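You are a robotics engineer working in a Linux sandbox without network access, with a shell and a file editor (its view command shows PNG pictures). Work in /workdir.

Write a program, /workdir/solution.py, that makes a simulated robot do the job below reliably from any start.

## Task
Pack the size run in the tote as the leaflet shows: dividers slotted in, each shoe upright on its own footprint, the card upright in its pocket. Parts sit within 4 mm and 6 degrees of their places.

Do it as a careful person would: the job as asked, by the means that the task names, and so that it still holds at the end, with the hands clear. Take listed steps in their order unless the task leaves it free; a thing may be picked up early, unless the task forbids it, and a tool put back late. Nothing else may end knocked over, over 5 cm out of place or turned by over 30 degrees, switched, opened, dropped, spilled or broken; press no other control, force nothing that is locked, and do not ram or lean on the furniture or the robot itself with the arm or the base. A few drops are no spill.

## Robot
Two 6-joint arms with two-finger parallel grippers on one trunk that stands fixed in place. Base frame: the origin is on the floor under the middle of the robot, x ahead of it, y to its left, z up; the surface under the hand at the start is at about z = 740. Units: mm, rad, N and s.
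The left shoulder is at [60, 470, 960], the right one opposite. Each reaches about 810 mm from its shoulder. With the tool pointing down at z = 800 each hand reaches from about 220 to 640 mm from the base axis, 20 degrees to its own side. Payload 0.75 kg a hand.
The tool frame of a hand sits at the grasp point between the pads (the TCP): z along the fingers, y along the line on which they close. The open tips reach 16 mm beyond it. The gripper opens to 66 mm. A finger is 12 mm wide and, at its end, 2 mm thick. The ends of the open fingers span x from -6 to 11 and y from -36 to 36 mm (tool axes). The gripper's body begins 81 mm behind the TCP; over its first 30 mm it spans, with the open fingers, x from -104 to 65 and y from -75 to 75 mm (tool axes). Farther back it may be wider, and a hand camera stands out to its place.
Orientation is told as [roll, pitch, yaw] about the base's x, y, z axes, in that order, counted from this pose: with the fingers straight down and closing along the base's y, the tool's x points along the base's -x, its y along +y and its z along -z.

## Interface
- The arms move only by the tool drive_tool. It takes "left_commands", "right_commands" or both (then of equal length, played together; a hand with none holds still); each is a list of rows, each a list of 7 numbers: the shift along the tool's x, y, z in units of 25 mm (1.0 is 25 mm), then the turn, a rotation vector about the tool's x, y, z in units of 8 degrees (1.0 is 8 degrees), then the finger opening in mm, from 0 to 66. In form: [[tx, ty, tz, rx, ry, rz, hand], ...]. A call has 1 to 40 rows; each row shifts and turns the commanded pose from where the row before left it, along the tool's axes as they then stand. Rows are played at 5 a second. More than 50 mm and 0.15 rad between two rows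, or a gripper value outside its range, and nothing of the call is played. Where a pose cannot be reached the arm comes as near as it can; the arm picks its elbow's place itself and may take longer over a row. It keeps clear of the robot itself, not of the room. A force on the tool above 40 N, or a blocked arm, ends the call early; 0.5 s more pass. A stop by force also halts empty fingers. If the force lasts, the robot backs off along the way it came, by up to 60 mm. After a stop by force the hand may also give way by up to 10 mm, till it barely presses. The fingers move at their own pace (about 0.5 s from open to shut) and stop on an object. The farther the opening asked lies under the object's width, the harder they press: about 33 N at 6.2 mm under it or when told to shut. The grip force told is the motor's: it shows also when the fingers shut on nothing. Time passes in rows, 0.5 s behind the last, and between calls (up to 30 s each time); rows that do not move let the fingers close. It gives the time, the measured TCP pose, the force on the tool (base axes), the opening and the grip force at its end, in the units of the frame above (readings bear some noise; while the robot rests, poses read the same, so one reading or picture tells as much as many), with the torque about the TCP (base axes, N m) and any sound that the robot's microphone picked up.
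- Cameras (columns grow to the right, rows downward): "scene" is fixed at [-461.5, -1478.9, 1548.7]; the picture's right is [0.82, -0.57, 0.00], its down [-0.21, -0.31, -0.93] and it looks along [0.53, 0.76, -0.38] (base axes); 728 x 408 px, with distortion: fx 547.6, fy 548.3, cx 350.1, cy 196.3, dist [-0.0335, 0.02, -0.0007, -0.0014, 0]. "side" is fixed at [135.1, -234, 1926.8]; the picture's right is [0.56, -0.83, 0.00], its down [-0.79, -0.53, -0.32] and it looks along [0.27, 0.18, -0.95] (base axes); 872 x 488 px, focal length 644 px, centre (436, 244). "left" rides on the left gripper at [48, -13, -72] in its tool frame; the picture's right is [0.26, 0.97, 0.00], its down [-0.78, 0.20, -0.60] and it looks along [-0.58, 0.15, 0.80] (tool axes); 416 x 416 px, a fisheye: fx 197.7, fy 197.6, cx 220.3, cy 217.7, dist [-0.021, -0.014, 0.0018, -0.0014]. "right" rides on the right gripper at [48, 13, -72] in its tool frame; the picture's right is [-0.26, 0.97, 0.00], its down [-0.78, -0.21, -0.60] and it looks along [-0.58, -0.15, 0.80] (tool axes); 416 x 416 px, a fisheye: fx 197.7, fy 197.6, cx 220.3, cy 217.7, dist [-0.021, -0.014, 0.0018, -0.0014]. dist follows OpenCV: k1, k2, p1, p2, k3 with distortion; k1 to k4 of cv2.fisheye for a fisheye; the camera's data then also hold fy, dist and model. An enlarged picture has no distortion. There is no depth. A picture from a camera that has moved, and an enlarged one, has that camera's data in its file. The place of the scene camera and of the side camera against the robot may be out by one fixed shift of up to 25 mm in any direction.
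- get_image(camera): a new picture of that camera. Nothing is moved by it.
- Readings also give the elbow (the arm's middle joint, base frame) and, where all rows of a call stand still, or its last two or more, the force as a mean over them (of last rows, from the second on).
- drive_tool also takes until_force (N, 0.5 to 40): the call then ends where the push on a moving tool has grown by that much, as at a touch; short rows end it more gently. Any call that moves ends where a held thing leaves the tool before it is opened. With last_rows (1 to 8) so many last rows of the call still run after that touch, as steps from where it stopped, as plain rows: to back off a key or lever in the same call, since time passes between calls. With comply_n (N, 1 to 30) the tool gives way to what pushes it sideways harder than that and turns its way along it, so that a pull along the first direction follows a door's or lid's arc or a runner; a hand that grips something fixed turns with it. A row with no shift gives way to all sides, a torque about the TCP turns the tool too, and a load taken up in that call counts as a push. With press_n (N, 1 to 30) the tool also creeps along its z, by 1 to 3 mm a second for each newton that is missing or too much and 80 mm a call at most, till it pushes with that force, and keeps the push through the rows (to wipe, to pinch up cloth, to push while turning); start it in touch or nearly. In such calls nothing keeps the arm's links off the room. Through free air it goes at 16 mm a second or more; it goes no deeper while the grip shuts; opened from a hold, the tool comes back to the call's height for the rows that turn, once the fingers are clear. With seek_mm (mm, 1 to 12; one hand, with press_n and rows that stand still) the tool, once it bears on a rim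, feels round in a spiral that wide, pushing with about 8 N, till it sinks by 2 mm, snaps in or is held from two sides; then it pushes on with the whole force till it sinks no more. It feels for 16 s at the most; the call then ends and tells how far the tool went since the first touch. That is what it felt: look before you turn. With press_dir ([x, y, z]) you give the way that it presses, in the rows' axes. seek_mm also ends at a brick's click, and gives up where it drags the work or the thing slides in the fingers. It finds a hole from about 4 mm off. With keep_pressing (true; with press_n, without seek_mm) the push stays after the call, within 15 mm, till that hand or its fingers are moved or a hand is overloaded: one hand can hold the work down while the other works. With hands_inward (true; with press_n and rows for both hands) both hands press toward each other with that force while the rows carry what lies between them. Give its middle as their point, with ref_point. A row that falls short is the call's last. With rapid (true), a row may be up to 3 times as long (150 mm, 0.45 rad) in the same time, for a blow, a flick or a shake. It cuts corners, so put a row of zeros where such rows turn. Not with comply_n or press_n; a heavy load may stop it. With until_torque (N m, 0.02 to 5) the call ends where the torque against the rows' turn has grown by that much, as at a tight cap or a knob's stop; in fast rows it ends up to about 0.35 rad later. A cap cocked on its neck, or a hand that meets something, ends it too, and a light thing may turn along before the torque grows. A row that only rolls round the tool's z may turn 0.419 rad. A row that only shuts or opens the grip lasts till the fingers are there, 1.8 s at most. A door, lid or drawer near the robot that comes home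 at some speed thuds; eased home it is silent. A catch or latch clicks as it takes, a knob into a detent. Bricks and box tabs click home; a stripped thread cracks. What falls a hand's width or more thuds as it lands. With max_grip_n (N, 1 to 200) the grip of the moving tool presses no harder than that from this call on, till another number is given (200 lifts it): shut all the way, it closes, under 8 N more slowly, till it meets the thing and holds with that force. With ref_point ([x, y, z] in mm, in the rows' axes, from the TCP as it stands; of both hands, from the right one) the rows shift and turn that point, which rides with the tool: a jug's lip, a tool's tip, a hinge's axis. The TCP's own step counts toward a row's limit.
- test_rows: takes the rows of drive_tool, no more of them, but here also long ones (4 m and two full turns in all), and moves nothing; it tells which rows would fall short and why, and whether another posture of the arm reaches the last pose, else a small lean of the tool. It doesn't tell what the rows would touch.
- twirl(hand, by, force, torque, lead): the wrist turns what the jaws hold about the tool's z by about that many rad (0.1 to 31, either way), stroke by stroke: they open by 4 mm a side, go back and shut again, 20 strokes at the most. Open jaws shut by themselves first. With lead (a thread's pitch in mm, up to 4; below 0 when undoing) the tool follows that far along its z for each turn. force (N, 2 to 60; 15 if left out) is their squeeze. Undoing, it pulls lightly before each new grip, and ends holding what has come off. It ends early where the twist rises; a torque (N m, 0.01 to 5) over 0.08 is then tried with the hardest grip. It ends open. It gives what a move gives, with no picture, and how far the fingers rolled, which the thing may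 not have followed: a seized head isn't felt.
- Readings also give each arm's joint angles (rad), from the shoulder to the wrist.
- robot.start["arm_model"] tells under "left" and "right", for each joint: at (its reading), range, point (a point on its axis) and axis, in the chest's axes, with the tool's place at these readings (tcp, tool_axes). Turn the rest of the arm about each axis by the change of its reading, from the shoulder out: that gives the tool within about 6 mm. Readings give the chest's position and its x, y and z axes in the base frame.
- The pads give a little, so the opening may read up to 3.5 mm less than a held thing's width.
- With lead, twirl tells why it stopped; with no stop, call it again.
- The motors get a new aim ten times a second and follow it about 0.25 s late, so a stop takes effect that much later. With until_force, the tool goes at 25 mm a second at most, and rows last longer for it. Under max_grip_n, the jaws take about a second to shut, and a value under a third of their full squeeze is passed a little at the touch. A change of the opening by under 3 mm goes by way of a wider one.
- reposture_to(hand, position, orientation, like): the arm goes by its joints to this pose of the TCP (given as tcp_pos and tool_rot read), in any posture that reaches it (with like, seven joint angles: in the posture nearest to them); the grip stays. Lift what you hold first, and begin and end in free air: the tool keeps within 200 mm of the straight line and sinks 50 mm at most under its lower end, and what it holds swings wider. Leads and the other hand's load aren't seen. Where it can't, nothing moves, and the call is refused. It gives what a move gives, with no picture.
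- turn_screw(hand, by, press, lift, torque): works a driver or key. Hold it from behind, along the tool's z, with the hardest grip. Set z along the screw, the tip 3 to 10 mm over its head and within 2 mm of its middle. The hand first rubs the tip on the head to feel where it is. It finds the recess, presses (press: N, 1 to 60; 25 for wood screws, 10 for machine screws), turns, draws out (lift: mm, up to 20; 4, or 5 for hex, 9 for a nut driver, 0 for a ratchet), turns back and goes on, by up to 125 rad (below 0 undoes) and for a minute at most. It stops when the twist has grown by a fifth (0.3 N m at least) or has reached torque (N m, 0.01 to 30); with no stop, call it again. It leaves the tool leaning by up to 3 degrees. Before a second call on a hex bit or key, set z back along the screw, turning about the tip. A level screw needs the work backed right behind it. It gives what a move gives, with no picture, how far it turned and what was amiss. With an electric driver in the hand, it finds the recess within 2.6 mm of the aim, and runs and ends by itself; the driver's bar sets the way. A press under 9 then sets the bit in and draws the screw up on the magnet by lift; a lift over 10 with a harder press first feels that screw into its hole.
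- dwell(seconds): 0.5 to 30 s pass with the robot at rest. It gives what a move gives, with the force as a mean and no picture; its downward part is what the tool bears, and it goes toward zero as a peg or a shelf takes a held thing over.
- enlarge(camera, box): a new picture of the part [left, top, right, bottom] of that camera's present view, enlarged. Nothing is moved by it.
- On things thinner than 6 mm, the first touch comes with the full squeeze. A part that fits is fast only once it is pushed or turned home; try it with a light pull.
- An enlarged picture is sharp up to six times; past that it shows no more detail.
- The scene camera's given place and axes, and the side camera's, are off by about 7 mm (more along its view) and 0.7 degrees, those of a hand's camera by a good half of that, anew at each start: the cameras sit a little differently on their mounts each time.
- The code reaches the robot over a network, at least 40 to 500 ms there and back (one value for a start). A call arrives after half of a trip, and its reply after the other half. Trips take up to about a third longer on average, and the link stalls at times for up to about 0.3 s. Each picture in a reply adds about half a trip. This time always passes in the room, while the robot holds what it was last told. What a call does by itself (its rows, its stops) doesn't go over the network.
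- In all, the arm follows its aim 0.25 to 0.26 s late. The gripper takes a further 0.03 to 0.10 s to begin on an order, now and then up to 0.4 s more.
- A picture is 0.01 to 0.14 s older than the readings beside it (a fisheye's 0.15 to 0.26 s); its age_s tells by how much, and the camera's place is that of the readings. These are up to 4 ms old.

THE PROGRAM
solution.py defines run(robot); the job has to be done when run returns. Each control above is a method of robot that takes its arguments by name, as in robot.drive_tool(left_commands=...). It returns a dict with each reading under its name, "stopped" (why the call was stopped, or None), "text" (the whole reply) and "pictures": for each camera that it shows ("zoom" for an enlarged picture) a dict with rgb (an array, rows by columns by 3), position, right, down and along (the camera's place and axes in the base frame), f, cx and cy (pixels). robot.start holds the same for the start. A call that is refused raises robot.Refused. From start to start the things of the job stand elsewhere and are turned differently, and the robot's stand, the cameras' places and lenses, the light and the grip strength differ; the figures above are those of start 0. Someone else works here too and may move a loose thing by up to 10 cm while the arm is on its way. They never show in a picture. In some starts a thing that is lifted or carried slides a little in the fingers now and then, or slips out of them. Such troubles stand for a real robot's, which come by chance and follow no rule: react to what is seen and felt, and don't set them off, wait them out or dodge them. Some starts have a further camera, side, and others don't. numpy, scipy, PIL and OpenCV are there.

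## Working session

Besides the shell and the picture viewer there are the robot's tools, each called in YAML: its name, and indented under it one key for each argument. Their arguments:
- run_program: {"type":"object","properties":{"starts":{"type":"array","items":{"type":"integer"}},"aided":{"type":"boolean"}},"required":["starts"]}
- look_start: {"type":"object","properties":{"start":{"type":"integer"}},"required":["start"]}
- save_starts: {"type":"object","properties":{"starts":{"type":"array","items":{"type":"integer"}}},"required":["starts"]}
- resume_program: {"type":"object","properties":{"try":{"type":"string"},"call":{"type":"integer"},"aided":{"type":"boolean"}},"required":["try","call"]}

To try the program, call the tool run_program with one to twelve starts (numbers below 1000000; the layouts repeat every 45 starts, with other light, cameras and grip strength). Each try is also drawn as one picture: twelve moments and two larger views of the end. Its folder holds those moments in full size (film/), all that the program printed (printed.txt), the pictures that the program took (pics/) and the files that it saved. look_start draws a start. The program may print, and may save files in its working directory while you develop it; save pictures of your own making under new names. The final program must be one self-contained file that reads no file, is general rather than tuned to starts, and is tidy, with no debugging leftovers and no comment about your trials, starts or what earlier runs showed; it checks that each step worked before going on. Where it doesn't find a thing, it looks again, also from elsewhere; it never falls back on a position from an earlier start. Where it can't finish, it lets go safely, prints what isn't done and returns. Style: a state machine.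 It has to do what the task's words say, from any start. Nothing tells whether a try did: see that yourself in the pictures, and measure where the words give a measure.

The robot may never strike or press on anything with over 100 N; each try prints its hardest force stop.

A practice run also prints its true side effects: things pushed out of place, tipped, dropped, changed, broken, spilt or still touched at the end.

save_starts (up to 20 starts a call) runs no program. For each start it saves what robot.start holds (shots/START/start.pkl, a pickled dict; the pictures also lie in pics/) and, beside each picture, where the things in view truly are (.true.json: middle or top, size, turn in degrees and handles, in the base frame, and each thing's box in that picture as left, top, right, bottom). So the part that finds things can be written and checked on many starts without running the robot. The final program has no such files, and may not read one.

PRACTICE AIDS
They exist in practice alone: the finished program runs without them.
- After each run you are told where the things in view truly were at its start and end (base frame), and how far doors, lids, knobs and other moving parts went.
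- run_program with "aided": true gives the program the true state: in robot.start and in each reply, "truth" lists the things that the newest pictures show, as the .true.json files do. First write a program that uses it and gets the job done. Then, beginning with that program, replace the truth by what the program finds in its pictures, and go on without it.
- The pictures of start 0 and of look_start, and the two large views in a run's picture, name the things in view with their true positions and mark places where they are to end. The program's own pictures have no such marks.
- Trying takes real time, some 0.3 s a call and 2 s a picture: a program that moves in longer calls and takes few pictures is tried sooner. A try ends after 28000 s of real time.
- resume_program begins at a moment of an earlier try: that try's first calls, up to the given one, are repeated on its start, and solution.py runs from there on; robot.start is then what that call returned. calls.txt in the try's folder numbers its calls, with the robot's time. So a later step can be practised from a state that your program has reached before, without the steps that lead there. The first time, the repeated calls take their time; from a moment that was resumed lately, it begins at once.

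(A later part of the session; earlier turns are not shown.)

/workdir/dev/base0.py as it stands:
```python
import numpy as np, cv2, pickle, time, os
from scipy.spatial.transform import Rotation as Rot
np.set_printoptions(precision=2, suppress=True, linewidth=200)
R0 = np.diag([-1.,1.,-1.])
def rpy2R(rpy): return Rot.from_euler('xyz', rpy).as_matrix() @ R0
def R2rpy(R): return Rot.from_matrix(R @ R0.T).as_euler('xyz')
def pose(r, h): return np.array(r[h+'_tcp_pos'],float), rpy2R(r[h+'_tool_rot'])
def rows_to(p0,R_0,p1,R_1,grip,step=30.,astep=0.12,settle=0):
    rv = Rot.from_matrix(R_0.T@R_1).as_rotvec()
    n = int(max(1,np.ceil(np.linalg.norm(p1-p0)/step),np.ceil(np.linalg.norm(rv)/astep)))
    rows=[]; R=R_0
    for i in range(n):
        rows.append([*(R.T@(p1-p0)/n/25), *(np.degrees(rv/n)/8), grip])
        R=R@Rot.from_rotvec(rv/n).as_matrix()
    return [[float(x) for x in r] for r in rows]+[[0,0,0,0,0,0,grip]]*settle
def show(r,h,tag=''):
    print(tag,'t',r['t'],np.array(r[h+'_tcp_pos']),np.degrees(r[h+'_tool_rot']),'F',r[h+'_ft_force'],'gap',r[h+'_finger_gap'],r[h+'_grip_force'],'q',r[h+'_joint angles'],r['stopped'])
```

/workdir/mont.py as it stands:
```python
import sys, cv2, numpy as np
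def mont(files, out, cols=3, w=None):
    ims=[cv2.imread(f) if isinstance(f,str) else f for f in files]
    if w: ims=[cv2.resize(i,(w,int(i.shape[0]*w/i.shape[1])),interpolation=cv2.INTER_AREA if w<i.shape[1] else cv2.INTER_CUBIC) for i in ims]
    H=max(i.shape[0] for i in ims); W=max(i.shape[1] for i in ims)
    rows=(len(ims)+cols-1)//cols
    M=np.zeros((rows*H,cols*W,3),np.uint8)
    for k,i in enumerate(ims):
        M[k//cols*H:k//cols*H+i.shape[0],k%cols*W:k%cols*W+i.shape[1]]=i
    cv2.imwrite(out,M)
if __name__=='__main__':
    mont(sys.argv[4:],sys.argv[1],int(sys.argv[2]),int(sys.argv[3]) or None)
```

run_program:
  starts: [0]

```text
start 0: the program ran to its end; ended at 45 s after 51 calls; force stops 0; side effects: none; picture: runs/004_start0/film.png
truly, at the start (base frame, mm): brown divider middle [550.0, 161.0, 776.0], turned -1.0 degrees; brown divider middle [551.0, 197.0, 776.0], turned -1.0 degrees; brown divider middle [551.0, 233.0, 776.0], turned -1.0 degrees; white divider middle [552.0, 269.0, 776.0], turned -1.0 degrees; pink shoe middle [430.0, -501.0, 771.0], turned -35.0 degrees; pink shoe middle [640.0, -279.0, 771.0], turned -97.0 degrees; yellow shoe middle [399.0, 451.0, 773.0], turned 15.0 degrees; yellow shoe middle [608.0, -471.0, 773.0], turned -95.0 degrees; green shoe middle [419.0, -276.0, 775.0], turned -86.0 degrees; green shoe middle [517.0, -376.0, 775.0], turned 84.0 degrees; red shoe middle [600.0, -579.0, 778.0], turned -98.0 degrees; red shoe middle [581.0, 424.0, 777.0], turned 162.0 degrees; size run card middle [310.0, 217.0, 776.0], turned -100.0 degrees; grooved tote middle [491.0, -50.0, 776.0], turned -90.0 degrees; shoe strap middle [426.0, -275.0, 793.0], turned to -0.0 degrees (shut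 0.0, open 110.0); shoe strap middle [397.0, 459.0, 790.0], turned to -0.0 degrees (shut 0.0, open 110.0)
truly, at the end (base frame, mm): brown divider middle [550.0, 161.0, 776.0], turned -1.0 degrees; brown divider middle [551.0, 197.0, 776.0], turned -1.0 degrees; brown divider middle [551.0, 233.0, 776.0], turned -1.0 degrees; white divider middle [552.0, 269.0, 776.0], turned -1.0 degrees; pink shoe middle [430.0, -501.0, 771.0], turned -35.0 degrees; pink shoe middle [640.0, -279.0, 771.0], turned -97.0 degrees; yellow shoe middle [399.0, 451.0, 773.0], turned 15.0 degrees; yellow shoe middle [608.0, -471.0, 773.0], turned -95.0 degrees; green shoe middle [419.0, -276.0, 775.0], turned -86.0 degrees; green shoe middle [517.0, -376.0, 775.0], turned 84.0 degrees; red shoe middle [600.0, -579.0, 778.0], turned -98.0 degrees; red shoe middle [581.0, 424.0, 777.0], turned 162.0 degrees; size run card middle [310.0, 217.0, 776.0], turned -100.0 degrees; shoe strap middle [426.0, -275.0, 793.0], turned to -0.0 degrees (shut 0.0, open 110.0); shoe strap middle [509.0, -375.0, 793.0], turned to -0.0 degrees (shut 0.0, open 110.0); grooved tote middle [491.0, -50.0, 776.0], turned -90.0 degrees
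truly, parts that move: shoe strap turns from 0 (shut) to 110 (open) degrees: -0 at the start, -0 to -0 on the way, -0 at the end; shoe strap turns from 0 (shut) to 110 (open) degrees: -0 at the start, -0 to -0 on the way, -0 at the end; shoe strap turns from 0 (shut) to 110 (open) degrees: -0 at the start, -0 to -0 on the way, -0 at the end; shoe strap turns from 0 (shut) to 110 (open) degrees: -0 at the start, -0 to -0 on the way, -0 at the end
60.0]
chest axes: [[1.0, 0.0, 0.0], [0.0, 1.0, 0.0], [0.0, 0.0, 1.0]]
back t 43.1 [ 190.   -87.2 1028.1] [-1.49  0.52  0.52] F [2.6, 7.6, 2.1] gap 66.0 0.1 q [1.243, 0.173, 0.0, 1.457, 0.002, 1.539, 1.234] None
rep 0.81 t 44.6 [ 399.6 -200.4  947.5] [ 0.11  0.52 28.19] F [1.2, 1.6, 3.1] gap 66.0 0.2 q [0.67, 0.304, 0.0, 1.543, 0.003, 1.306, 0.175] None
t: 44.6
left_tcp_pos: [379.7, 340.7, 1090.9]
left_tool_rot: [0.0, 0.015, -0.002]
left_ft_force: [-1.0, -0.2, -0.5]
left_torque: [0.02, -0.03, -0.01]
left_finger_gap: 66.0
left_grip_force: 0.1
left_joint angles: [0.382, -0.035, 0.0, 1.51, 0.005, 1.681, 0.38]
left_elbow: [104.3, 448.4, 1262.2]
right_tcp_pos: [399.6, -200.4, 947.5]
right_tool_rot: [0.002, 0.009, 0.492]
right_ft_force: [1.2, 1.6, 3.1]
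right_torque: [-0.08, 0.15, 0.02]
right_finger_gap: 66.0
right_grip_force: 0.2
right_joint angles: [0.67, 0.304, 0.0, 1.543, 0.003, 1.306, 0.175]
right_elbow: [176.0, -381.4, 1229.7]
chest position: [0.1, -0.0, 960.0]
chest axes: [[1.0, 0.0, 0.0], [0.0, 1.0, 0.0], [0.0, 0.0, 1.0]]
1.0553576946258545 taken dict_keys(['stopped', 'text', 'taken', 'pictures'])
0.524165153503418 0.49 times; it has an f, cx and cy of its own {'position': array([ 352.6, -211.5, 1020. ]), 'right': array([-0.24,  0.97, -0.  ]), 'down': array([0.78, 0.19, 0.59]), 'along': array([ 0.57,  0.14, -0.81]), 'f': 97.0, 'cx': 207.8, 'cy': 207.8, 'age_s': 0.177}
0.5875325202941895 1.03 times; it has an f, cx and cy of its own {'position': array([ 352.5, -211.4, 1020. ]), 'right': array([-0.24,  0.97, -0.  ]), 'down': array([0.78, 0.19, 0.59]), 'along': array([ 0.57,  0.14, -0.81]), 'f': 203.9, 'cx': 437.1, 'cy': 437.1, 'age_s': 0.19}
0.45864057540893555 0.49 times; it has an f, cx and cy of its own {'position': array([ 352.5, -211.4, 1019.9]), 'right': array([-0.24,  0.97, -0.  ]), 'down': array([0.78, 0.19, 0.59]), 'along': array([ 0.57,  0.14, -0.81]), 'f': 97.0, 'cx': 207.8, 'cy': 207.8, 'age_s': 0.18}
0.4674661159515381 3.96 times; it has an f, cx and cy of its own {'position': array([ 352.5, -211.4, 1019.9]), 'right': array([-0.24,  0.97, -0.  ]), 'down': array([0.78, 0.19, 0.59]), 'along': array([ 0.57,  0.14, -0.81]), 'f': 782.8, 'cx': 209.1, 'cy': 197.9, 'age_s': 0.16}
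0.6334583759307861 1.83 times; it has an f, cx and cy of its own {'position': array([ 352.5, -211.4, 1019.9]), 'right': array([-0.24,  0.97, -0.  ]), 'down': array([0.78, 0.19, 0.59]), 'along': array([ 0.57,  0.14, -0.81]), 'f': 361.7, 'cx': 208.5, 'cy': 202.9, 'age_s': 0.163}
```

```bash
cd /workdir; grep -v '^left_\|^right_\|^chest\|^t:' runs/004_start0/printed.txt | cut -c1-600 | sed 's/gap.*q/q/' | head -52
```

```text
/workdir/runs/004_start0 ['.link', 'solution.py', 'printed.txt', 'pics'] 2
 t 0.0 [ 341.5  -86.8 1027.1] [-0.8   0.63  0.23] F [0.5, 0.3, 0.9] q [0.937, 0.431, 0.0, 1.075, 0.002, 1.653, 0.932] None
zero 0.42 t 0.8 [ 341.7  -86.5 1027.1] [-0.69  0.57  0.17] F [-2.1, -2.6, -1.0] q [0.937, 0.431, 0.0, 1.075, 0.002, 1.651, 0.932] None
zero 0.45 t 1.6 [ 341.6  -86.5 1027.1] [-0.69  0.57  0.17] F [-2.0, -2.3, -1.7] q [0.937, 0.431, 0.0, 1.075, 0.002, 1.651, 0.932] None
zero 0.42 t 2.3 [ 341.6  -86.5 1027.1] [-0.69  0.57  0.17] F [-0.9, -2.0, -1.2] q [0.937, 0.431, 0.0, 1.075, 0.002, 1.651, 0.932] None
right joints allow a turn about the tool's z of: [2.094, -3.84]
y+1 t 3.1 [ 341.5  -86.8 1027.2] [-0.8   0.63  0.23] F [-3.8, -5.2, -2.9] q [0.937, 0.431, 0.0, 1.075, 0.002, 1.653, 0.932] None
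y+1 t 3.8 [ 341.6  -86.7 1027.7] [-0.8   0.63  0.23] F [-5.2, -7.1, -3.7] q [0.937, 0.431, 0.0, 1.073, 0.002, 1.655, 0.932] None
y+1 t 4.6 [ 341.7  -86.7 1027.8] [-0.69  0.57  0.23] F [-5.4, -7.3, -3.7] q [0.937, 0.431, 0.0, 1.072, 0.002, 1.655, 0.932] None
y+1 t 5.4 [ 341.7  -85.5 1028.6] [-0.69  0.57  0.23] F [-5.6, -8.0, -3.0] q [0.937, 0.435, 0.0, 1.065, 0.002, 1.658, 0.934] None
y+1 t 6.1 [ 341.6  -84.3 1029.3] [-0.69  0.57  0.23] F [-5.1, -9.1, -3.0] q [0.939, 0.44, 0.0, 1.054, 0.002, 1.663, 0.935] None
y+1 t 6.9 [ 341.5  -83.4 1028.9] [-0.69  0.57  0.23] F [-6.2, -8.3, -4.7] q [0.941, 0.443, 0.0, 1.051, 0.002, 1.665, 0.937] None
y-1 t 7.6 [ 341.5  -83.3 1029. ] [-0.69  0.57  0.23] F [-1.4, -3.5, -2.0] q [0.941, 0.443, 0.0, 1.049, 0.002, 1.665, 0.937] None
y-1 t 8.4 [ 341.5  -83.3 1029. ] [-0.69  0.57  0.23] F [-0.4, -1.1, 0.5] q [0.941, 0.443, 0.0, 1.049, 0.002, 1.665, 0.937] None
y-1 t 9.2 [ 341.5  -83.3 1028.9] [-0.69  0.57  0.23] F [2.6, 4.1, 2.8] q [0.941, 0.443, 0.0, 1.049, 0.002, 1.665, 0.937] None
y-1 t 9.9 [ 341.6  -83.9 1027. ] [-0.86  0.69  0.29] F [4.3, 5.8, 3.0] q [0.941, 0.443, 0.0, 1.056, 0.002, 1.662, 0.935] None
y-1 t 10.7 [ 341.8  -84.3 1026.8] [-0.92  0.8   0.23] F [4.6, 5.9, 3.0] q [0.939, 0.443, 0.0, 1.058, 0.002, 1.662, 0.935] None
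y-1 t 11.4 [ 341.2  -85.1 1024. ] [-1.2   0.97  0.23] F [5.6, 8.4, 3.2] q [0.939, 0.443, 0.0, 1.066, 0.002, 1.66, 0.935] None
down 2 t 12.2 [ 341.7  -84.8 1023.5] [-1.09  0.92  0.23] F [5.2, 8.3, 3.2] q [0.939, 0.443, 0.0, 1.068, 0.002, 1.655, 0.934] None
down 2 t 13.0 [ 341.1  -85.4 1020.7] [-1.2   0.97  0.23] F [5.8, 7.4, 2.9] q [0.939, 0.443, 0.0, 1.079, 0.002, 1.648, 0.934] None
down 2 t 13.8 [ 341.2  -85.3 1018.3] [-1.2   0.97  0.23] F [5.7, 5.8, 3.3] q [0.939, 0.443, 0.0, 1.087, 0.002, 1.641, 0.934] None
down 2 t 14.5 [ 341.8  -85.1 1017.8] [-1.09  0.92  0.23] F [5.0, 7.6, 3.3] q [0.939, 0.443, 0.0, 1.089, 0.002, 1.635, 0.934] None
down 2 t 15.3 [ 341.3  -85.4 1013.4] [-1.2   0.97  0.23] F [6.7, 8.2, 2.0] q [0.939, 0.443, 0.0, 1.103, 0.002, 1.625, 0.934] None
down 2 t 16.1 [ 341.2  -85.9 1010.4] [-1.32  1.09  0.17] F [6.1, 8.0, 2.9] q [0.939, 0.442, 0.0, 1.114, 0.002, 1.616, 0.934] None
up 2 t 16.9 [ 341.1  -86.  1010.5] [-1.38  1.09  0.17] F [0.3, 1.8, -2.0] q [0.939, 0.442, 0.0, 1.114, 0.002, 1.616, 0.934] None
up 2 t 17.6 [ 340.7  -86.5 1010.6] [-1.49  1.2   0.23] F [0.0, 1.0, -3.7] q [0.939, 0.442, 0.0, 1.114, 0.002, 1.62, 0.934] None
up 2 t 18.4 [ 340.   -87.3 1011.3] [-1.72  1.38  0.17] F [0.3, -0.8, -3.5] q [0.939, 0.442, 0.0, 1.114, 0.002, 1.627, 0.934] None
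up 2 t 19.1 [ 340.4  -86.9 1015.2] [-1.6   1.32  0.17] F [-1.4, -0.9, -3.4] q [0.939, 0.442, 0.0, 1.1, 0.002, 1.637, 0.934] None
up 2 t 20.0 [ 340.5  -86.8 1017.9] [-1.49  1.2   0.23] F [-1.4, -2.6, -3.5] q [0.937, 0.44, 0.0, 1.093, 0.002, 1.642, 0.934] None
up 2 t 20.7 [ 340.4  -86.7 1020. ] [-1.38  1.2   0.17] F [-1.6, -3.5, -4.6] q [0.937, 0.44, 0.0, 1.084, 0.002, 1.649, 0.934] None
up 2 t 21.5 [ 340.9  -86.2 1023.8] [-1.2   0.97  0.17] F [-3.1, -3.6, -3.1] q [0.937, 0.44, 0.0, 1.072, 0.002, 1.658, 0.934] None
up 2 t 22.2 [ 340.4  -86.9 1025.7] [-1.32  1.09  0.17] F [-3.0, -2.9, -3.9] q [0.937, 0.44, 0.0, 1.066, 0.002, 1.665, 0.934] None
[-1, 0, 0] 0.65 t 23.6 [ 435.7  -86.8 1030.5] [-0.92  1.09  0.11] F [-4.3, -4.4, -0.3] q [0.794, 0.871, 0.0, 0.279, 0.003, 2.016, 0.794] None
dwell t 25.2 [ 436.2  -86.3 1033.1] [-0.52  0.69  0.11] F [-4.2, -3.9, -1.3] q [0.794, 0.873, 0.0, 0.267, 0.003, 2.018, 0.794] None
[1, 0, 0] 0.68 t 26.6 [ 338.1  -85.4 1026.5] [-1.38  1.2   0.4 ] F [7.3, 9.8, 2.9] q [0.944, 0.442, 0.0, 1.061, 0.002, 1.672, 0.937] None
dwell t 28.1 [ 337.8  -86.  1025.2] [-1.49  1.2   0.29] F [6.8, 9.9, 2.0] q [0.944, 0.44, 0.0, 1.068, 0.002, 1.669, 0.937] None
[0, 0, 1] 0.67 t 29.5 [335.8 -89.3 937.1] [-0.4   0.4   0.23] F [1.0, 1.6, 1.4] q [0.944, 0.435, 0.0, 1.372, 0.002, 1.346, 0.939] None
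dwell t 31.1 [335.4 -89.5 936.2] [-0.4   0.4   0.23] F [1.7, 1.6, 2.8] q [0.944, 0.435, 0.0, 1.374, 0.002, 1.344, 0.939] None
[0, 0, -1] 0.67 t 32.4 [ 336.7  -87.2 1024.6] [-1.49  1.2   0.17] F [-0.9, -1.2, -3.2] q [0.944, 0.431, 0.0, 1.084, 0.002, 1.66, 0.939] None
dwell t 34.0 [ 336.5  -87.1 1025.7] [-1.49  1.2   0.17] F [-0.9, -1.9, -3.5] q [0.944, 0.431, 0.0, 1.08, 0.002, 1.663, 0.939] None
[0, -1, 0] 0.69 t 35.3 [ 337.9 -186.  1028.5] [-1.03  1.2   0.11] F [5.6, 5.6, 1.6] q [0.794, 0.148, 0.0, 1.487, 0.003, 1.532, 0.791] None
dwell t 36.9 [ 337.7 -186.2 1028.4] [-1.03  1.2   0.17] F [4.6, 4.8, 2.0] q [0.794, 0.148, 0.0, 1.489, 0.003, 1.532, 0.791] None
[0, 1, 0] 0.72 t 38.2 [ 336.9  -89.9 1031.6] [-0.69  0.57  0.4 ] F [-4.5, -7.5, -3.6] q [0.941, 0.41, 0.0, 1.094, 0.002, 1.653, 0.934] None
dwell t 39.8 [ 337.5  -89.1 1032.4] [-0.63  0.57  0.29] F [-5.8, -7.7, -3.4] q [0.941, 0.412, 0.0, 1.087, 0.002, 1.656, 0.934] None
{'stopped': None, 'text': 'right hand would fall short: row 3, 4, 5, 6 (row 3: the arm is stretched; short by 49.0 mm and 0.0 rad; no clear posture reaches the last pose from here)', 'right hand would fall short': 'row 3, 4, 5, 6 (row 3: the arm is stretched; short by 49.0 mm and 0.0 rad; no clear posture reaches the last pose from here)', 'pictures': {}}
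far t 41.2 [ 438.7  -88.6 1033. ] [-0.57  0.69  0.11] F [-4.6, -3.2, -0.7] q [0.789, 0.878, 0.0, 0.258, 0.003, 2.023, 0.787] None
right hand out of reach, approached as far as the arm can: row 3 (row 3: the arm is stretched; short by 48.0 mm and 0.0 rad)
right joints allow a turn about the tool's z of: [2.269, -3.84]
back t 43.1 [ 190.   -87.2 1028.1] [-1.49  0.52  0.52] F [2.6, 7.6, 2.1] q [1.243, 0.173, 0.0, 1.457, 0.002, 1.539, 1.234] None
rep 0.81 t 44.6 [ 399.6 -200.4  947.5] [ 0.11  0.52 28.19] F [1.2, 1.6, 3.1] q [0.67, 0.304, 0.0, 1.543, 0.003, 1.306, 0.175] None
1.0553576946258545 taken dict_keys(['stopped', 'text', 'taken', 'pictures'])
0.524165153503418 0.49 times; it has an f, cx and cy of its own {'position': array([ 352.6, -211.5, 1020. ]), 'right': array([-0.24,  0.97, -0.  ]), 'down': array([0.78, 0.19, 0.59]), 'along': array([ 0.57,  0.14, -0.81]), 'f': 97.0, 'cx': 207.8, 'cy': 207.8, 'age_s': 0.177}
```

```bash
cd /workdir; cat >> dev/base0.py <<'E'
def proj(p, X):
    X=np.atleast_2d(X); d=(X-p['position'])@np.array([p['right'],p['down'],p['along']]).T
    return np.c_[d[:,0]/d[:,2]*p['f']+p['cx'], d[:,1]/d[:,2]*p.get('fy',p['f'])+p['cy']]
E
cat dev/base0.py > solution.py; cat >> solution.py <<'E'
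def run(robot):
    robot.reposture_to(hand='right',position=[150,-800,1150],orientation=[0,0,-1.3])
    robot.reposture_to(hand='left',position=[150,800,1150],orientation=[0,0,1.3])
    r=robot.get_image(camera='side')
    T=r['truth']; out=[]
    for cam in ('scene','side'):
        p=robot.start['pictures'][cam]; H,W=p['rgb'].shape[:2]
        for t in T:
            if t['name'].endswith('shoe') or t['name'] in('grooved tote','white divider','size run card'):
                u,v=proj(p,t['centre'])[0]
                d=np.linalg.norm(p['position']-t['centre'])
                s=max(H/12,p['f']/d*(max(t['size'])*0.6+25))
                try: z=robot.enlarge(camera=cam,box=[int(max(0,u-s)),int(max(0,v-s)),int(min(W,u+s)),int(min(H,v+s))])
                except robot.Refused as e: print(e); continue
                out.append(dict(cam=cam,thing=t,pic=z['pictures']['zoom'],truth=z['truth']))
    pickle.dump(dict(T=T,out=out),open('data.pkl','wb'))
E
```

```text
(no output)
```

run_program:
  starts: [1,4,5,7,9,14]
  aided: true

```text
start 1: the program ran to its end; ended at 7 s after 23 calls; force stops 0; side effects: none; picture: runs/005_start1/film.png
truly, at the start (base frame, mm): brown divider middle [544.0, 220.0, 776.0], turned -2.0 degrees; brown divider middle [545.0, 256.0, 776.0], turned -2.0 degrees; brown divider middle [546.0, 292.0, 776.0], turned -2.0 degrees; white divider middle [548.0, 328.0, 776.0], turned -2.0 degrees; pink shoe middle [329.0, -325.0, 771.0], turned -81.0 degrees; pink shoe middle [571.0, -221.0, 771.0], turned -86.0 degrees; yellow shoe middle [320.0, 483.0, 773.0], turned 55.0 degrees; yellow shoe middle [566.0, -492.0, 773.0], turned -37.0 degrees; green shoe middle [330.0, -219.0, 775.0], turned -85.0 degrees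; green shoe middle [549.0, -317.0, 775.0], turned 90.0 degrees; red shoe middle [371.0, -500.0, 778.0], turned 93.0 degrees; red shoe middle [543.0, 457.0, 777.0], turned -4.0 degrees; size run card middle [298.0, 292.0, 776.0], turned -82.0 degrees; shoe strap middle [363.0, -501.0, 796.0], turned to -0.0 degrees (shut 0.0, open 110.0); shoe strap middle [570.0, -486.0, 790.0], turned to -0.0 degrees (shut 0.0, open 110.0); shoe strap middle [544.0, 465.0, 796.0], turned to -0.0 degrees (shut 0.0, open 110.0)
truly, at the end (base frame, mm): brown divider middle [544.0, 220.0, 776.0], turned -2.0 degrees; brown divider middle [545.0, 256.0, 776.0], turned -2.0 degrees; brown divider middle [546.0, 292.0, 776.0], turned -2.0 degrees; white divider middle [548.0, 328.0, 776.0], turned -2.0 degrees; pink shoe middle [329.0, -325.0, 771.0], turned -81.0 degrees; pink shoe middle [571.0, -221.0, 771.0], turned -86.0 degrees; yellow shoe middle [320.0, 483.0, 773.0], turned 55.0 degrees; yellow shoe middle [566.0, -492.0, 773.0], turned -37.0 degrees; green shoe middle [330.0, -219.0, 775.0], turned -85.0 degrees; green shoe middle [549.0, -317.0, 775.0], turned 90.0 degrees; red shoe middle [371.0, -500.0, 778.0], turned 93.0 degrees; red shoe middle [543.0, 457.0, 777.0], turned -4.0 degrees; size run card middle [298.0, 292.0, 776.0], turned -82.0 degrees
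truly, parts that move: shoe strap turns from 0 (shut) to 110 (open) degrees: -0 at the start, -0 to -0 on the way, -0 at the end; shoe strap turns from 0 (shut) to 110 (open) degrees: -0 at the start, -0 to -0 on the way, -0 at the end; shoe strap turns from 0 (shut) to 110 (open) degrees: -0 at the start, -0 to -0 on the way, -0 at the end; shoe strap turns from 0 (shut) to 110 (open) degrees: -0 at the start, -0 to -0 on the way, -0 at the end

start 4: the program ran to its end; ended at 13 s after 23 calls; force stops 0; side effects: none; picture: runs/005_start4/film.png
truly, at the start (base frame, mm): brown divider middle [492.0, 176.0, 776.0], turned -5.0 degrees; brown divider middle [495.0, 212.0, 776.0], turned -5.0 degrees; brown divider middle [498.0, 248.0, 776.0], turned -5.0 degrees; white divider middle [501.0, 284.0, 776.0], turned -5.0 degrees; pink shoe middle [384.0, -373.0, 771.0], turned -96.0 degrees; pink shoe middle [516.0, -272.0, 771.0], turned -87.0 degrees; yellow shoe middle [353.0, 434.0, 773.0], turned -173.0 degrees; yellow shoe middle [574.0, -540.0, 773.0], turned 161.0 degrees; green shoe middle [334.0, -276.0, 775.0], turned -92.0 degrees; green shoe middle [562.0, -375.0, 775.0], turned 89.0 degrees; red shoe middle [373.0, -462.0, 778.0], turned 95.0 degrees; red shoe middle [506.0, 454.0, 777.0], turned -38.0 degrees; size run card middle [257.0, 206.0, 776.0], turned -84.0 degrees; card stand middle [256.0, 205.0, 751.0], turned -84.0 degrees; grooved tote middle [441.0, -50.0, 776.0], turned -90.0 degrees; shoe strap middle [354.0, 426.0, 790.0], turned to -0.0 degrees (shut 0.0, open 110.0)
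truly, at the end (base frame, mm): brown divider middle [492.0, 176.0, 776.0], turned -5.0 degrees; brown divider middle [495.0, 212.0, 776.0], turned -5.0 degrees; brown divider middle [498.0, 248.0, 776.0], turned -5.0 degrees; white divider middle [501.0, 284.0, 776.0], turned -5.0 degrees; pink shoe middle [384.0, -373.0, 771.0], turned -96.0 degrees; pink shoe middle [516.0, -272.0, 771.0], turned -87.0 degrees; yellow shoe middle [353.0, 434.0, 773.0], turned -173.0 degrees; yellow shoe middle [574.0, -540.0, 773.0], turned 161.0 degrees; green shoe middle [334.0, -276.0, 775.0], turned -92.0 degrees; green shoe middle [562.0, -375.0, 775.0], turned 89.0 degrees; red shoe middle [373.0, -462.0, 778.0], turned 95.0 degrees; red shoe middle [506.0, 454.0, 777.0], turned -38.0 degrees; size run card middle [257.0, 206.0, 776.0], turned -84.0 degrees
truly, parts that move: shoe strap turns from 0 (shut) to 110 (open) degrees: -0 at the start, -0 to -0 on the way, -0 at the end

start 5: the program ran to its end; ended at 9 s after 23 calls; force stops 0; side effects: none; picture: runs/005_start5/film.png
truly, at the start (base frame, mm): brown divider middle [538.0, 195.0, 776.0], turned -7.0 degrees; brown divider middle [543.0, 231.0, 776.0], turned -7.0 degrees; brown divider middle [548.0, 267.0, 776.0], turned -7.0 degrees; white divider middle [552.0, 302.0, 776.0], turned -7.0 degrees; pink shoe middle [305.0, -421.0, 771.0], turned -147.0 degrees; pink shoe middle [544.0, -290.0, 771.0], turned 95.0 degrees; yellow shoe middle [329.0, 426.0, 773.0], turned -86.0 degrees; yellow shoe middle [561.0, -535.0, 773.0], turned 49.0 degrees; green shoe middle [338.0, -285.0, 775.0], turned -91.0 degrees; green shoe middle [481.0, -408.0, 775.0], turned 83.0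 degrees; red shoe middle [354.0, -576.0, 778.0], turned -81.0 degrees; red shoe middle [593.0, 459.0, 777.0], turned -15.0 degrees; size run card middle [320.0, 260.0, 776.0], turned -104.0 degrees; grooved tote middle [441.0, -50.0, 776.0], turned -90.0 degrees; shoe strap middle [337.0, 427.0, 790.0], turned to -0.0 degrees (shut 0.0, open 110.0); shoe strap middle [595.0, 467.0, 796.0], turned to -0.0 degrees (shut 0.0, open 110.0)
truly, at the end (base frame, mm): brown divider middle [538.0, 195.0, 776.0], turned -7.0 degrees; brown divider middle [543.0, 231.0, 776.0], turned -7.0 degrees; brown divider middle [548.0, 267.0, 776.0], turned -7.0 degrees; white divider middle [552.0, 302.0, 776.0], turned -7.0 degrees; pink shoe middle [305.0, -421.0, 771.0], turned -147.0 degrees; pink shoe middle [544.0, -290.0, 771.0], turned 95.0 degrees; yellow shoe middle [329.0, 426.0, 773.0], turned -86.0 degrees; yellow shoe middle [561.0, -535.0, 773.0], turned 49.0 degrees; green shoe middle [338.0, -285.0, 775.0], turned -91.0 degrees; green shoe middle [481.0, -408.0, 775.0], turned 83.0 degrees; red shoe middle [354.0, -576.0, 778.0], turned -81.0 degrees; red shoe middle [593.0, 459.0, 777.0], turned -15.0 degrees; size run card middle [320.0, 260.0, 776.0], turned -104.0 degrees
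truly, parts that move: shoe strap turns from 0 (shut) to 110 (open) degrees: -0 at the start, -0 to -0 on the way, -0 at the end; shoe strap turns from 0 (shut) to 110 (open) degrees: -0 at the start, -0 to -0 on the way, -0 at the end

start 7: the program ran to its end; ended at 9 s after 23 calls; force stops 0; side effects: none; picture: runs/005_start7/film.png
truly, at the start (base frame, mm): brown divider middle [576.0, 149.0, 776.0], turned -7.0 degrees; brown divider middle [580.0, 185.0, 776.0], turned -7.0 degrees; brown divider middle [584.0, 220.0, 776.0], turned -7.0 degrees; white divider middle [588.0, 256.0, 776.0], turned -7.0 degrees; pink shoe middle [361.0, -428.0, 771.0], turned -83.0 degrees; pink shoe middle [577.0, -314.0, 771.0], turned -92.0 degrees; yellow shoe middle [444.0, 378.0, 773.0], turned -110.0 degrees; yellow shoe middle [576.0, -522.0, 773.0], turned -95.0 degrees; green shoe middle [376.0, -336.0, 775.0], turned -83.0 degrees; green shoe middle [585.0, -427.0, 775.0], turned -89.0 degrees; red shoe middle [393.0, -549.0, 778.0], turned 97.0 degrees; red shoe middle [653.0, 365.0, 777.0], turned 79.0 degrees; size run card middle [352.0, 135.0, 776.0], turned -122.0 degrees; grooved tote middle [491.0, -100.0, 776.0], turned -90.0 degrees; card stand middle [351.0, 136.0, 751.0], turned -122.0 degrees; shoe strap middle [452.0, 376.0, 790.0], turned to -0.0 degrees (shut 0.0, open 110.0)
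truly, at the end (base frame, mm): brown divider middle [576.0, 149.0, 776.0], turned -7.0 degrees; brown divider middle [580.0, 185.0, 776.0], turned -7.0 degrees; brown divider middle [584.0, 220.0, 776.0], turned -7.0 degrees; white divider middle [588.0, 256.0, 776.0], turned -7.0 degrees; pink shoe middle [361.0, -428.0, 771.0], turned -83.0 degrees; pink shoe middle [577.0, -314.0, 771.0], turned -92.0 degrees; yellow shoe middle [444.0, 378.0, 773.0], turned -110.0 degrees; yellow shoe middle [576.0, -522.0, 773.0], turned -95.0 degrees; green shoe middle [376.0, -336.0, 775.0], turned -83.0 degrees; green shoe middle [585.0, -427.0, 775.0], turned -89.0 degrees; red shoe middle [393.0, -549.0, 778.0], turned 97.0 degrees; red shoe middle [653.0, 365.0, 777.0], turned 79.0 degrees; size run card middle [352.0, 135.0, 776.0], turned -122.0 degrees
truly, parts that move: shoe strap turns from 0 (shut) to 110 (open) degrees: -0 at the start, -0 to -0 on the way, -0 at the end

start 9: the program ran to its end; ended at 9 s after 23 calls; force stops 0; side effects: none; picture: runs/005_start9/film.png
truly, at the start (base frame, mm): brown divider middle [499.0, 107.0, 776.0], turned -2.0 degrees; brown divider middle [500.0, 143.0, 776.0], turned -2.0 degrees; brown divider middle [501.0, 179.0, 776.0], turned -2.0 degrees; white divider middle [502.0, 215.0, 776.0], turned -2.0 degrees; pink shoe middle [329.0, -449.0, 771.0], turned -57.0 degrees; pink shoe middle [509.0, -637.0, 771.0], turned -67.0 degrees; yellow shoe middle [371.0, 353.0, 773.0], turned 174.0 degrees; yellow shoe middle [532.0, -509.0, 773.0], turned -87.0 degrees; green shoe middle [383.0, -328.0, 775.0], turned -87.0 degrees; green shoe middle [577.0, -374.0, 775.0], turned -5.0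 degrees; red shoe middle [347.0, -615.0, 778.0], turned 29.0 degrees; red shoe middle [587.0, 373.0, 777.0], turned -96.0 degrees; size run card middle [290.0, 228.0, 776.0], turned -98.0 degrees; shoe strap middle [371.0, 346.0, 790.0], turned to -0.0 degrees (shut 0.0, open 110.0); card stand middle [288.0, 229.0, 751.0], turned -98.0 degrees; grooved tote middle [441.0, -100.0, 776.0], turned -90.0 degrees
truly, at the end (base frame, mm): brown divider middle [499.0, 107.0, 776.0], turned -2.0 degrees; brown divider middle [500.0, 143.0, 776.0], turned -2.0 degrees; brown divider middle [501.0, 179.0, 776.0], turned -2.0 degrees; white divider middle [502.0, 215.0, 776.0], turned -2.0 degrees; pink shoe middle [329.0, -449.0, 771.0], turned -57.0 degrees; pink shoe middle [509.0, -637.0, 771.0], turned -67.0 degrees; yellow shoe middle [371.0, 353.0, 773.0], turned 174.0 degrees; yellow shoe middle [532.0, -509.0, 773.0], turned -87.0 degrees; green shoe middle [383.0, -328.0, 775.0], turned -87.0 degrees; green shoe middle [577.0, -374.0, 775.0], turned -5.0 degrees; red shoe middle [347.0, -615.0, 778.0], turned 29.0 degrees; red shoe middle [587.0, 373.0, 777.0], turned -96.0 degrees; size run card middle [290.0, 228.0, 776.0], turned -98.0 degrees; shoe strap middle [343.0, -608.0, 796.0], turned to -0.0 degrees (shut 0.0, open 110.0); pulp stuffer middle [295.0, 1020.0, 772.0], turned -75.0 degrees
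truly, parts that move: shoe strap turns from 0 (shut) to 110 (open) degrees: -0 at the start, -0 to -0 on the way, -0 at the end

start 14: the program ran to its end; ended at 16 s after 23 calls; force stops 0; side effects: none; picture: runs/005_start14/film.png
truly, at the start (base frame, mm): brown divider middle [489.0, 112.0, 776.0], turned 0.0 degrees; brown divider middle [490.0, 148.0, 776.0], turned 0.0 degrees; brown divider middle [490.0, 184.0, 776.0], turned 0.0 degrees; white divider middle [490.0, 220.0, 776.0], turned 0.0 degrees; pink shoe middle [259.0, -436.0, 771.0], turned -90.0 degrees; pink shoe middle [491.0, -335.0, 771.0], turned -105.0 degrees; yellow shoe middle [303.0, 314.0, 773.0], turned 72.0 degrees; yellow shoe middle [459.0, -602.0, 773.0], turned 113.0 degrees; green shoe middle [296.0, -326.0, 775.0], turned -95.0 degrees; green shoe middle [497.0, -472.0, 775.0], turned 95.0 degrees; red shoe middle [274.0, -576.0, 778.0], turned -109.0 degrees; red shoe middle [536.0, 386.0, 777.0], turned 42.0 degrees; size run card middle [272.0, 123.0, 776.0], turned -91.0 degrees; grooved tote middle [391.0, -100.0, 776.0], turned -90.0 degrees; shoe strap middle [304.0, -327.0, 793.0], turned to -0.0 degrees (shut 0.0, open 110.0); card stand middle [271.0, 123.0, 751.0], turned -91.0 degrees
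truly, at the end (base frame, mm): brown divider middle [489.0, 112.0, 776.0], turned 0.0 degrees; brown divider middle [490.0, 148.0, 776.0], turned 0.0 degrees; brown divider middle [490.0, 184.0, 776.0], turned 0.0 degrees; white divider middle [490.0, 220.0, 776.0], turned 0.0 degrees; pink shoe middle [259.0, -436.0, 771.0], turned -90.0 degrees; pink shoe middle [491.0, -335.0, 771.0], turned -105.0 degrees; yellow shoe middle [303.0, 314.0, 773.0], turned 72.0 degrees; yellow shoe middle [459.0, -602.0, 773.0], turned 113.0 degrees; green shoe middle [296.0, -326.0, 775.0], turned -95.0 degrees; green shoe middle [497.0, -472.0, 775.0], turned 95.0 degrees; red shoe middle [274.0, -576.0, 778.0], turned -109.0 degrees; red shoe middle [536.0, 386.0, 777.0], turned 42.0 degrees; size run card middle [272.0, 123.0, 776.0], turned -91.0 degrees; shoe strap middle [282.0, -579.0, 796.0], turned to -0.0 degrees (shut 0.0, open 110.0); pulp stuffer middle [245.0, 1020.0, 772.0], turned -75.0 degrees
truly, parts that move: shoe strap turns from 0 (shut) to 110 (open) degrees: -0 at the start, -0 to -0 on the way, -0 at the end
```

```bash
cd /workdir
python3 - <<'E'
import pickle,cv2,numpy as np
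from mont import mont
ims=[]
for s in (4,14,9,7):
    D=pickle.load(open(f'runs/005_start{s}/data.pkl','rb'))
    for o in D['out']:
        if o['thing']['name']=='red shoe' or (o['thing']['name']=='yellow shoe' and s==9):
            im=o['pic']['rgb'][:,:,::-1];H,W=im.shape[:2]
            im=cv2.resize(im[:,W//2-H//2:W//2+H//2],(360,360))
            cv2.putText(im,'%d %s %s'%(s,o['thing']['centre'],o['thing']['yaw']),(3,14),0,0.45,(255,255,0),1)
            ims.append(im)
mont(ims,'tmp/a.png',5)
E
```

```text
(no output)
```

View /workdir/tmp/a.png

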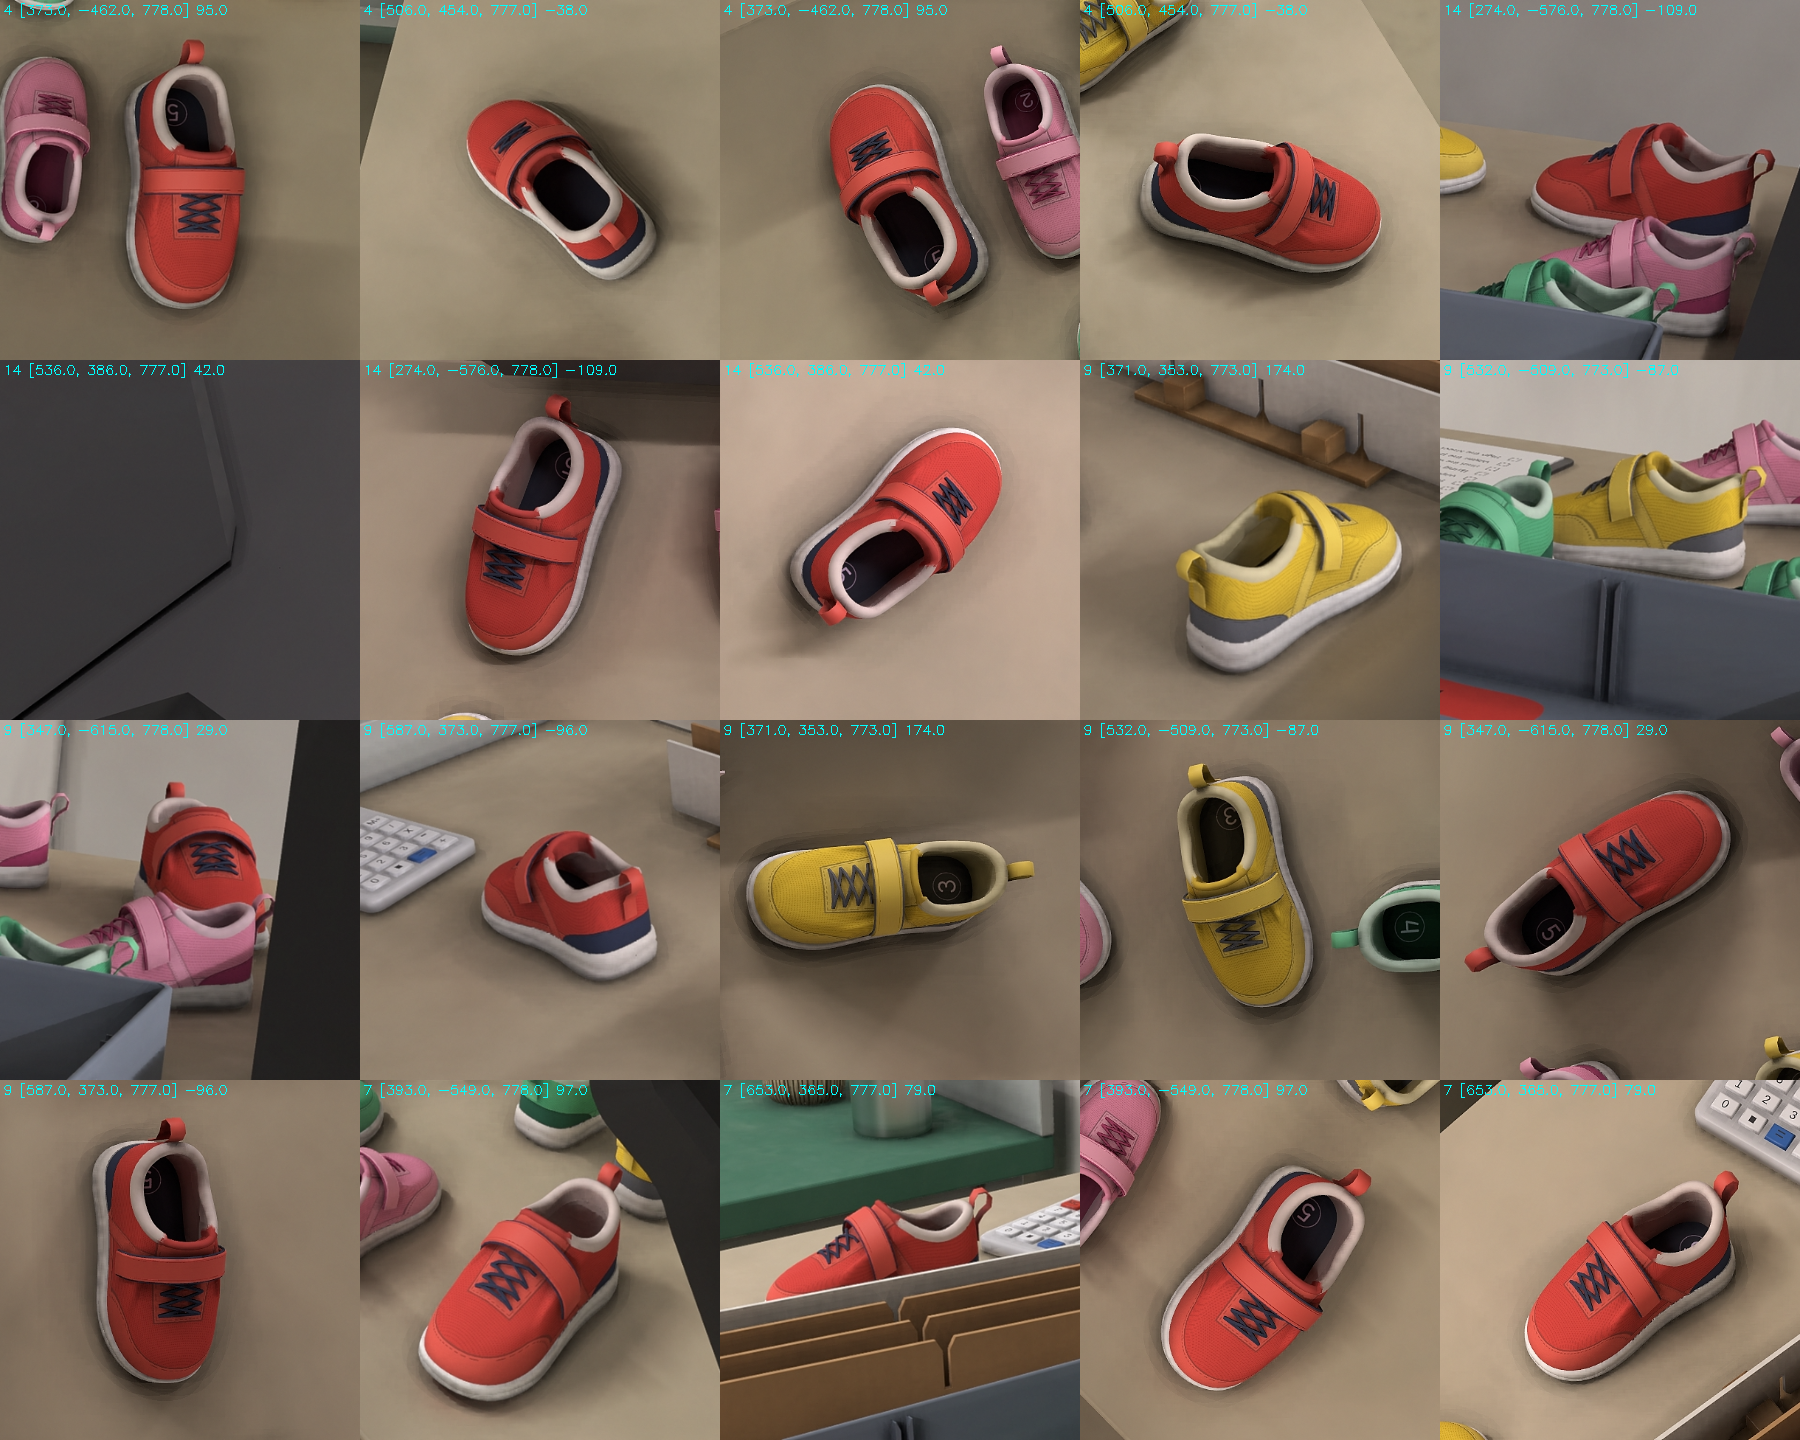

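```bash
cd /workdir; cat > dev/truecam.py <<'E'
import json,pickle,numpy as np,cv2,itertools
from scipy.optimize import least_squares
from scipy.spatial.transform import Rotation as Rot
np.set_printoptions(precision=2,suppress=True,linewidth=200)
def corners(t):
    R=Rot.from_euler('z',t['yaw'],degrees=True).as_matrix()
    return np.array(list(itertools.product([-.5,.5],repeat=3)))*t['size']@R.T+t['centre']
def truecam(s,cam,verbose=False):
    p=pickle.load(open(f'/workdir/shots/{s}/start.pkl','rb'))['pictures'][cam]
    T=[t for t in json.load(open(f'/workdir/shots/{s}/pics/000_{cam}.true.json'))['things'] if 'size' in t]
    R0=np.array([p['right'],p['down'],p['along']]).T; R0=Rot.from_matrix(R0).as_matrix()
    K=np.array([[p['f'],0,p['cx']],[0,p.get('fy',p['f']),p['cy']],[0,0,1]]); dist=np.array(p.get('dist',np.zeros(5)),float)
    H,W=p['rgb'].shape[:2]
    def res(x):
        R=R0@Rot.from_rotvec(x[3:]).as_matrix(); c=p['position']+x[:3]; out=[]
        for t in T:
            uv=cv2.projectPoints((corners(t)-c)@R,np.zeros(3),np.zeros(3),K,dist)[0][:,0]
            out.append(np.r_[uv.min(0),uv.max(0)]-t['box'])
        return np.ravel(out)
    r=least_squares(res,np.zeros(6),loss='soft_l1',x_scale=[1,1,1,1e-3,1e-3,1e-3])
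    if verbose:
        print(s,cam,r.x[:3],np.degrees(r.x[3:]))
        for t,e in zip(T,res(r.x).reshape(-1,4)): print('  ',t['name'],e)
    return p['position']+r.x[:3],R0@Rot.from_rotvec(r.x[3:]).as_matrix()
if __name__=='__main__':
    truecam(4,'side',True)
E
python3 dev/truecam.py; ls runs/005_start4/pics | head -12 | tr '\n' ' '
python3 - <<'E'
import pickle,cv2,numpy as np
from mont import mont
ims=[]
for s,c in ((4,'side'),(14,'side'),(7,'scene'),(9,'scene')):
    D=pickle.load(open(f'runs/005_start{s}/data.pkl','rb'))
    print([o['thing']['name'] for o in D['out']][:10], D['out'][0]['truth'][:1])
    for o in D['out']:
        if o['thing']['name'] in('white divider',) and o['cam']==c:
            ims.append(o['pic']['rgb'][:,:,::-1])
mont(ims,'tmp/a.png',2)
E
```

```text
4 side [-19.59  60.14  22.8 ] [-1.73 -2.25  0.41]
   brown divider [ 0.51  1.55 -1.55 -0.21]
   brown divider [ 0.41  0.54 -1.15 -0.37]
   brown divider [ 0.28  0.54 -1.79 -0.51]
   white divider [ 0.05  0.04 -0.69 -0.39]
   pink shoe [-2.69 -1.78 10.43  2.94]
   pink shoe [-6.04 -4.7   8.4   3.99]
   yellow shoe [ -4.73 -11.47   9.07   4.7 ]
   yellow shoe [ 0.02 -6.85 14.52  1.58]
   green shoe [-6.17 -2.67  9.2   5.17]
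   green shoe [-6.35 -6.8  13.28  3.4 ]
   red shoe [-9.06 -7.41 16.91  9.02]
   red shoe [ -7.4  -10.7   14.62   1.73]
   size run card [ 0.97  0.17 -0.75  0.73]
   card stand [0.35 0.16 0.93 0.61]
   grooved tote [ 0.91 -1.7  -0.88 -0.85]
000_left.json 000_left.png 000_right.json 000_right.png 000_scene.json 000_scene.png 000_side.json 000_side.png 004_side.json 004_side.png 005_zoom.json 005_zoom.png ['white divider', 'pink shoe', 'pink shoe', 'yellow shoe', 'yellow shoe', 'green shoe', 'green shoe', 'red shoe', 'red shoe', 'size run card'] [{'name': 'brown divider', 'centre': [492.0, 176.0, 776.0], 'size': [341.0, 3.0, 60.0], 'yaw': -5.0, 'tilt': 0, 'foot_top_z': [746.0, 806.0]}]
['white divider', 'pink shoe', 'pink shoe', 'yellow shoe', 'yellow shoe', 'green shoe', 'green shoe', 'red shoe', 'red shoe', 'size run card'] [{'name': 'brown divider', 'centre': [489.0, 112.0, 776.0], 'size': [341.0, 3.0, 60.0], 'yaw': 0.0, 'tilt': 0, 'foot_top_z': [746.0, 806.0]}]
['white divider', 'pink shoe', 'pink shoe', 'yellow shoe', 'yellow shoe', 'green shoe', 'green shoe', 'red shoe', 'red shoe', 'size run card'] [{'name': 'brown divider', 'centre': [576.0, 149.0, 776.0], 'size': [341.0, 3.0, 60.0], 'yaw': -7.0, 'tilt': 0, 'foot_top_z': [746.0, 806.0]}]
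['white divider', 'pink shoe', 'pink shoe', 'yellow shoe', 'yellow shoe', 'green shoe', 'green shoe', 'red shoe', 'red shoe', 'size run card'] [{'name': 'brown divider', 'centre': [499.0, 107.0, 776.0], 'size': [341.0, 3.0, 60.0], 'yaw': -2.0, 'tilt': 0, 'foot_top_z': [746.0, 806.0]}]
```

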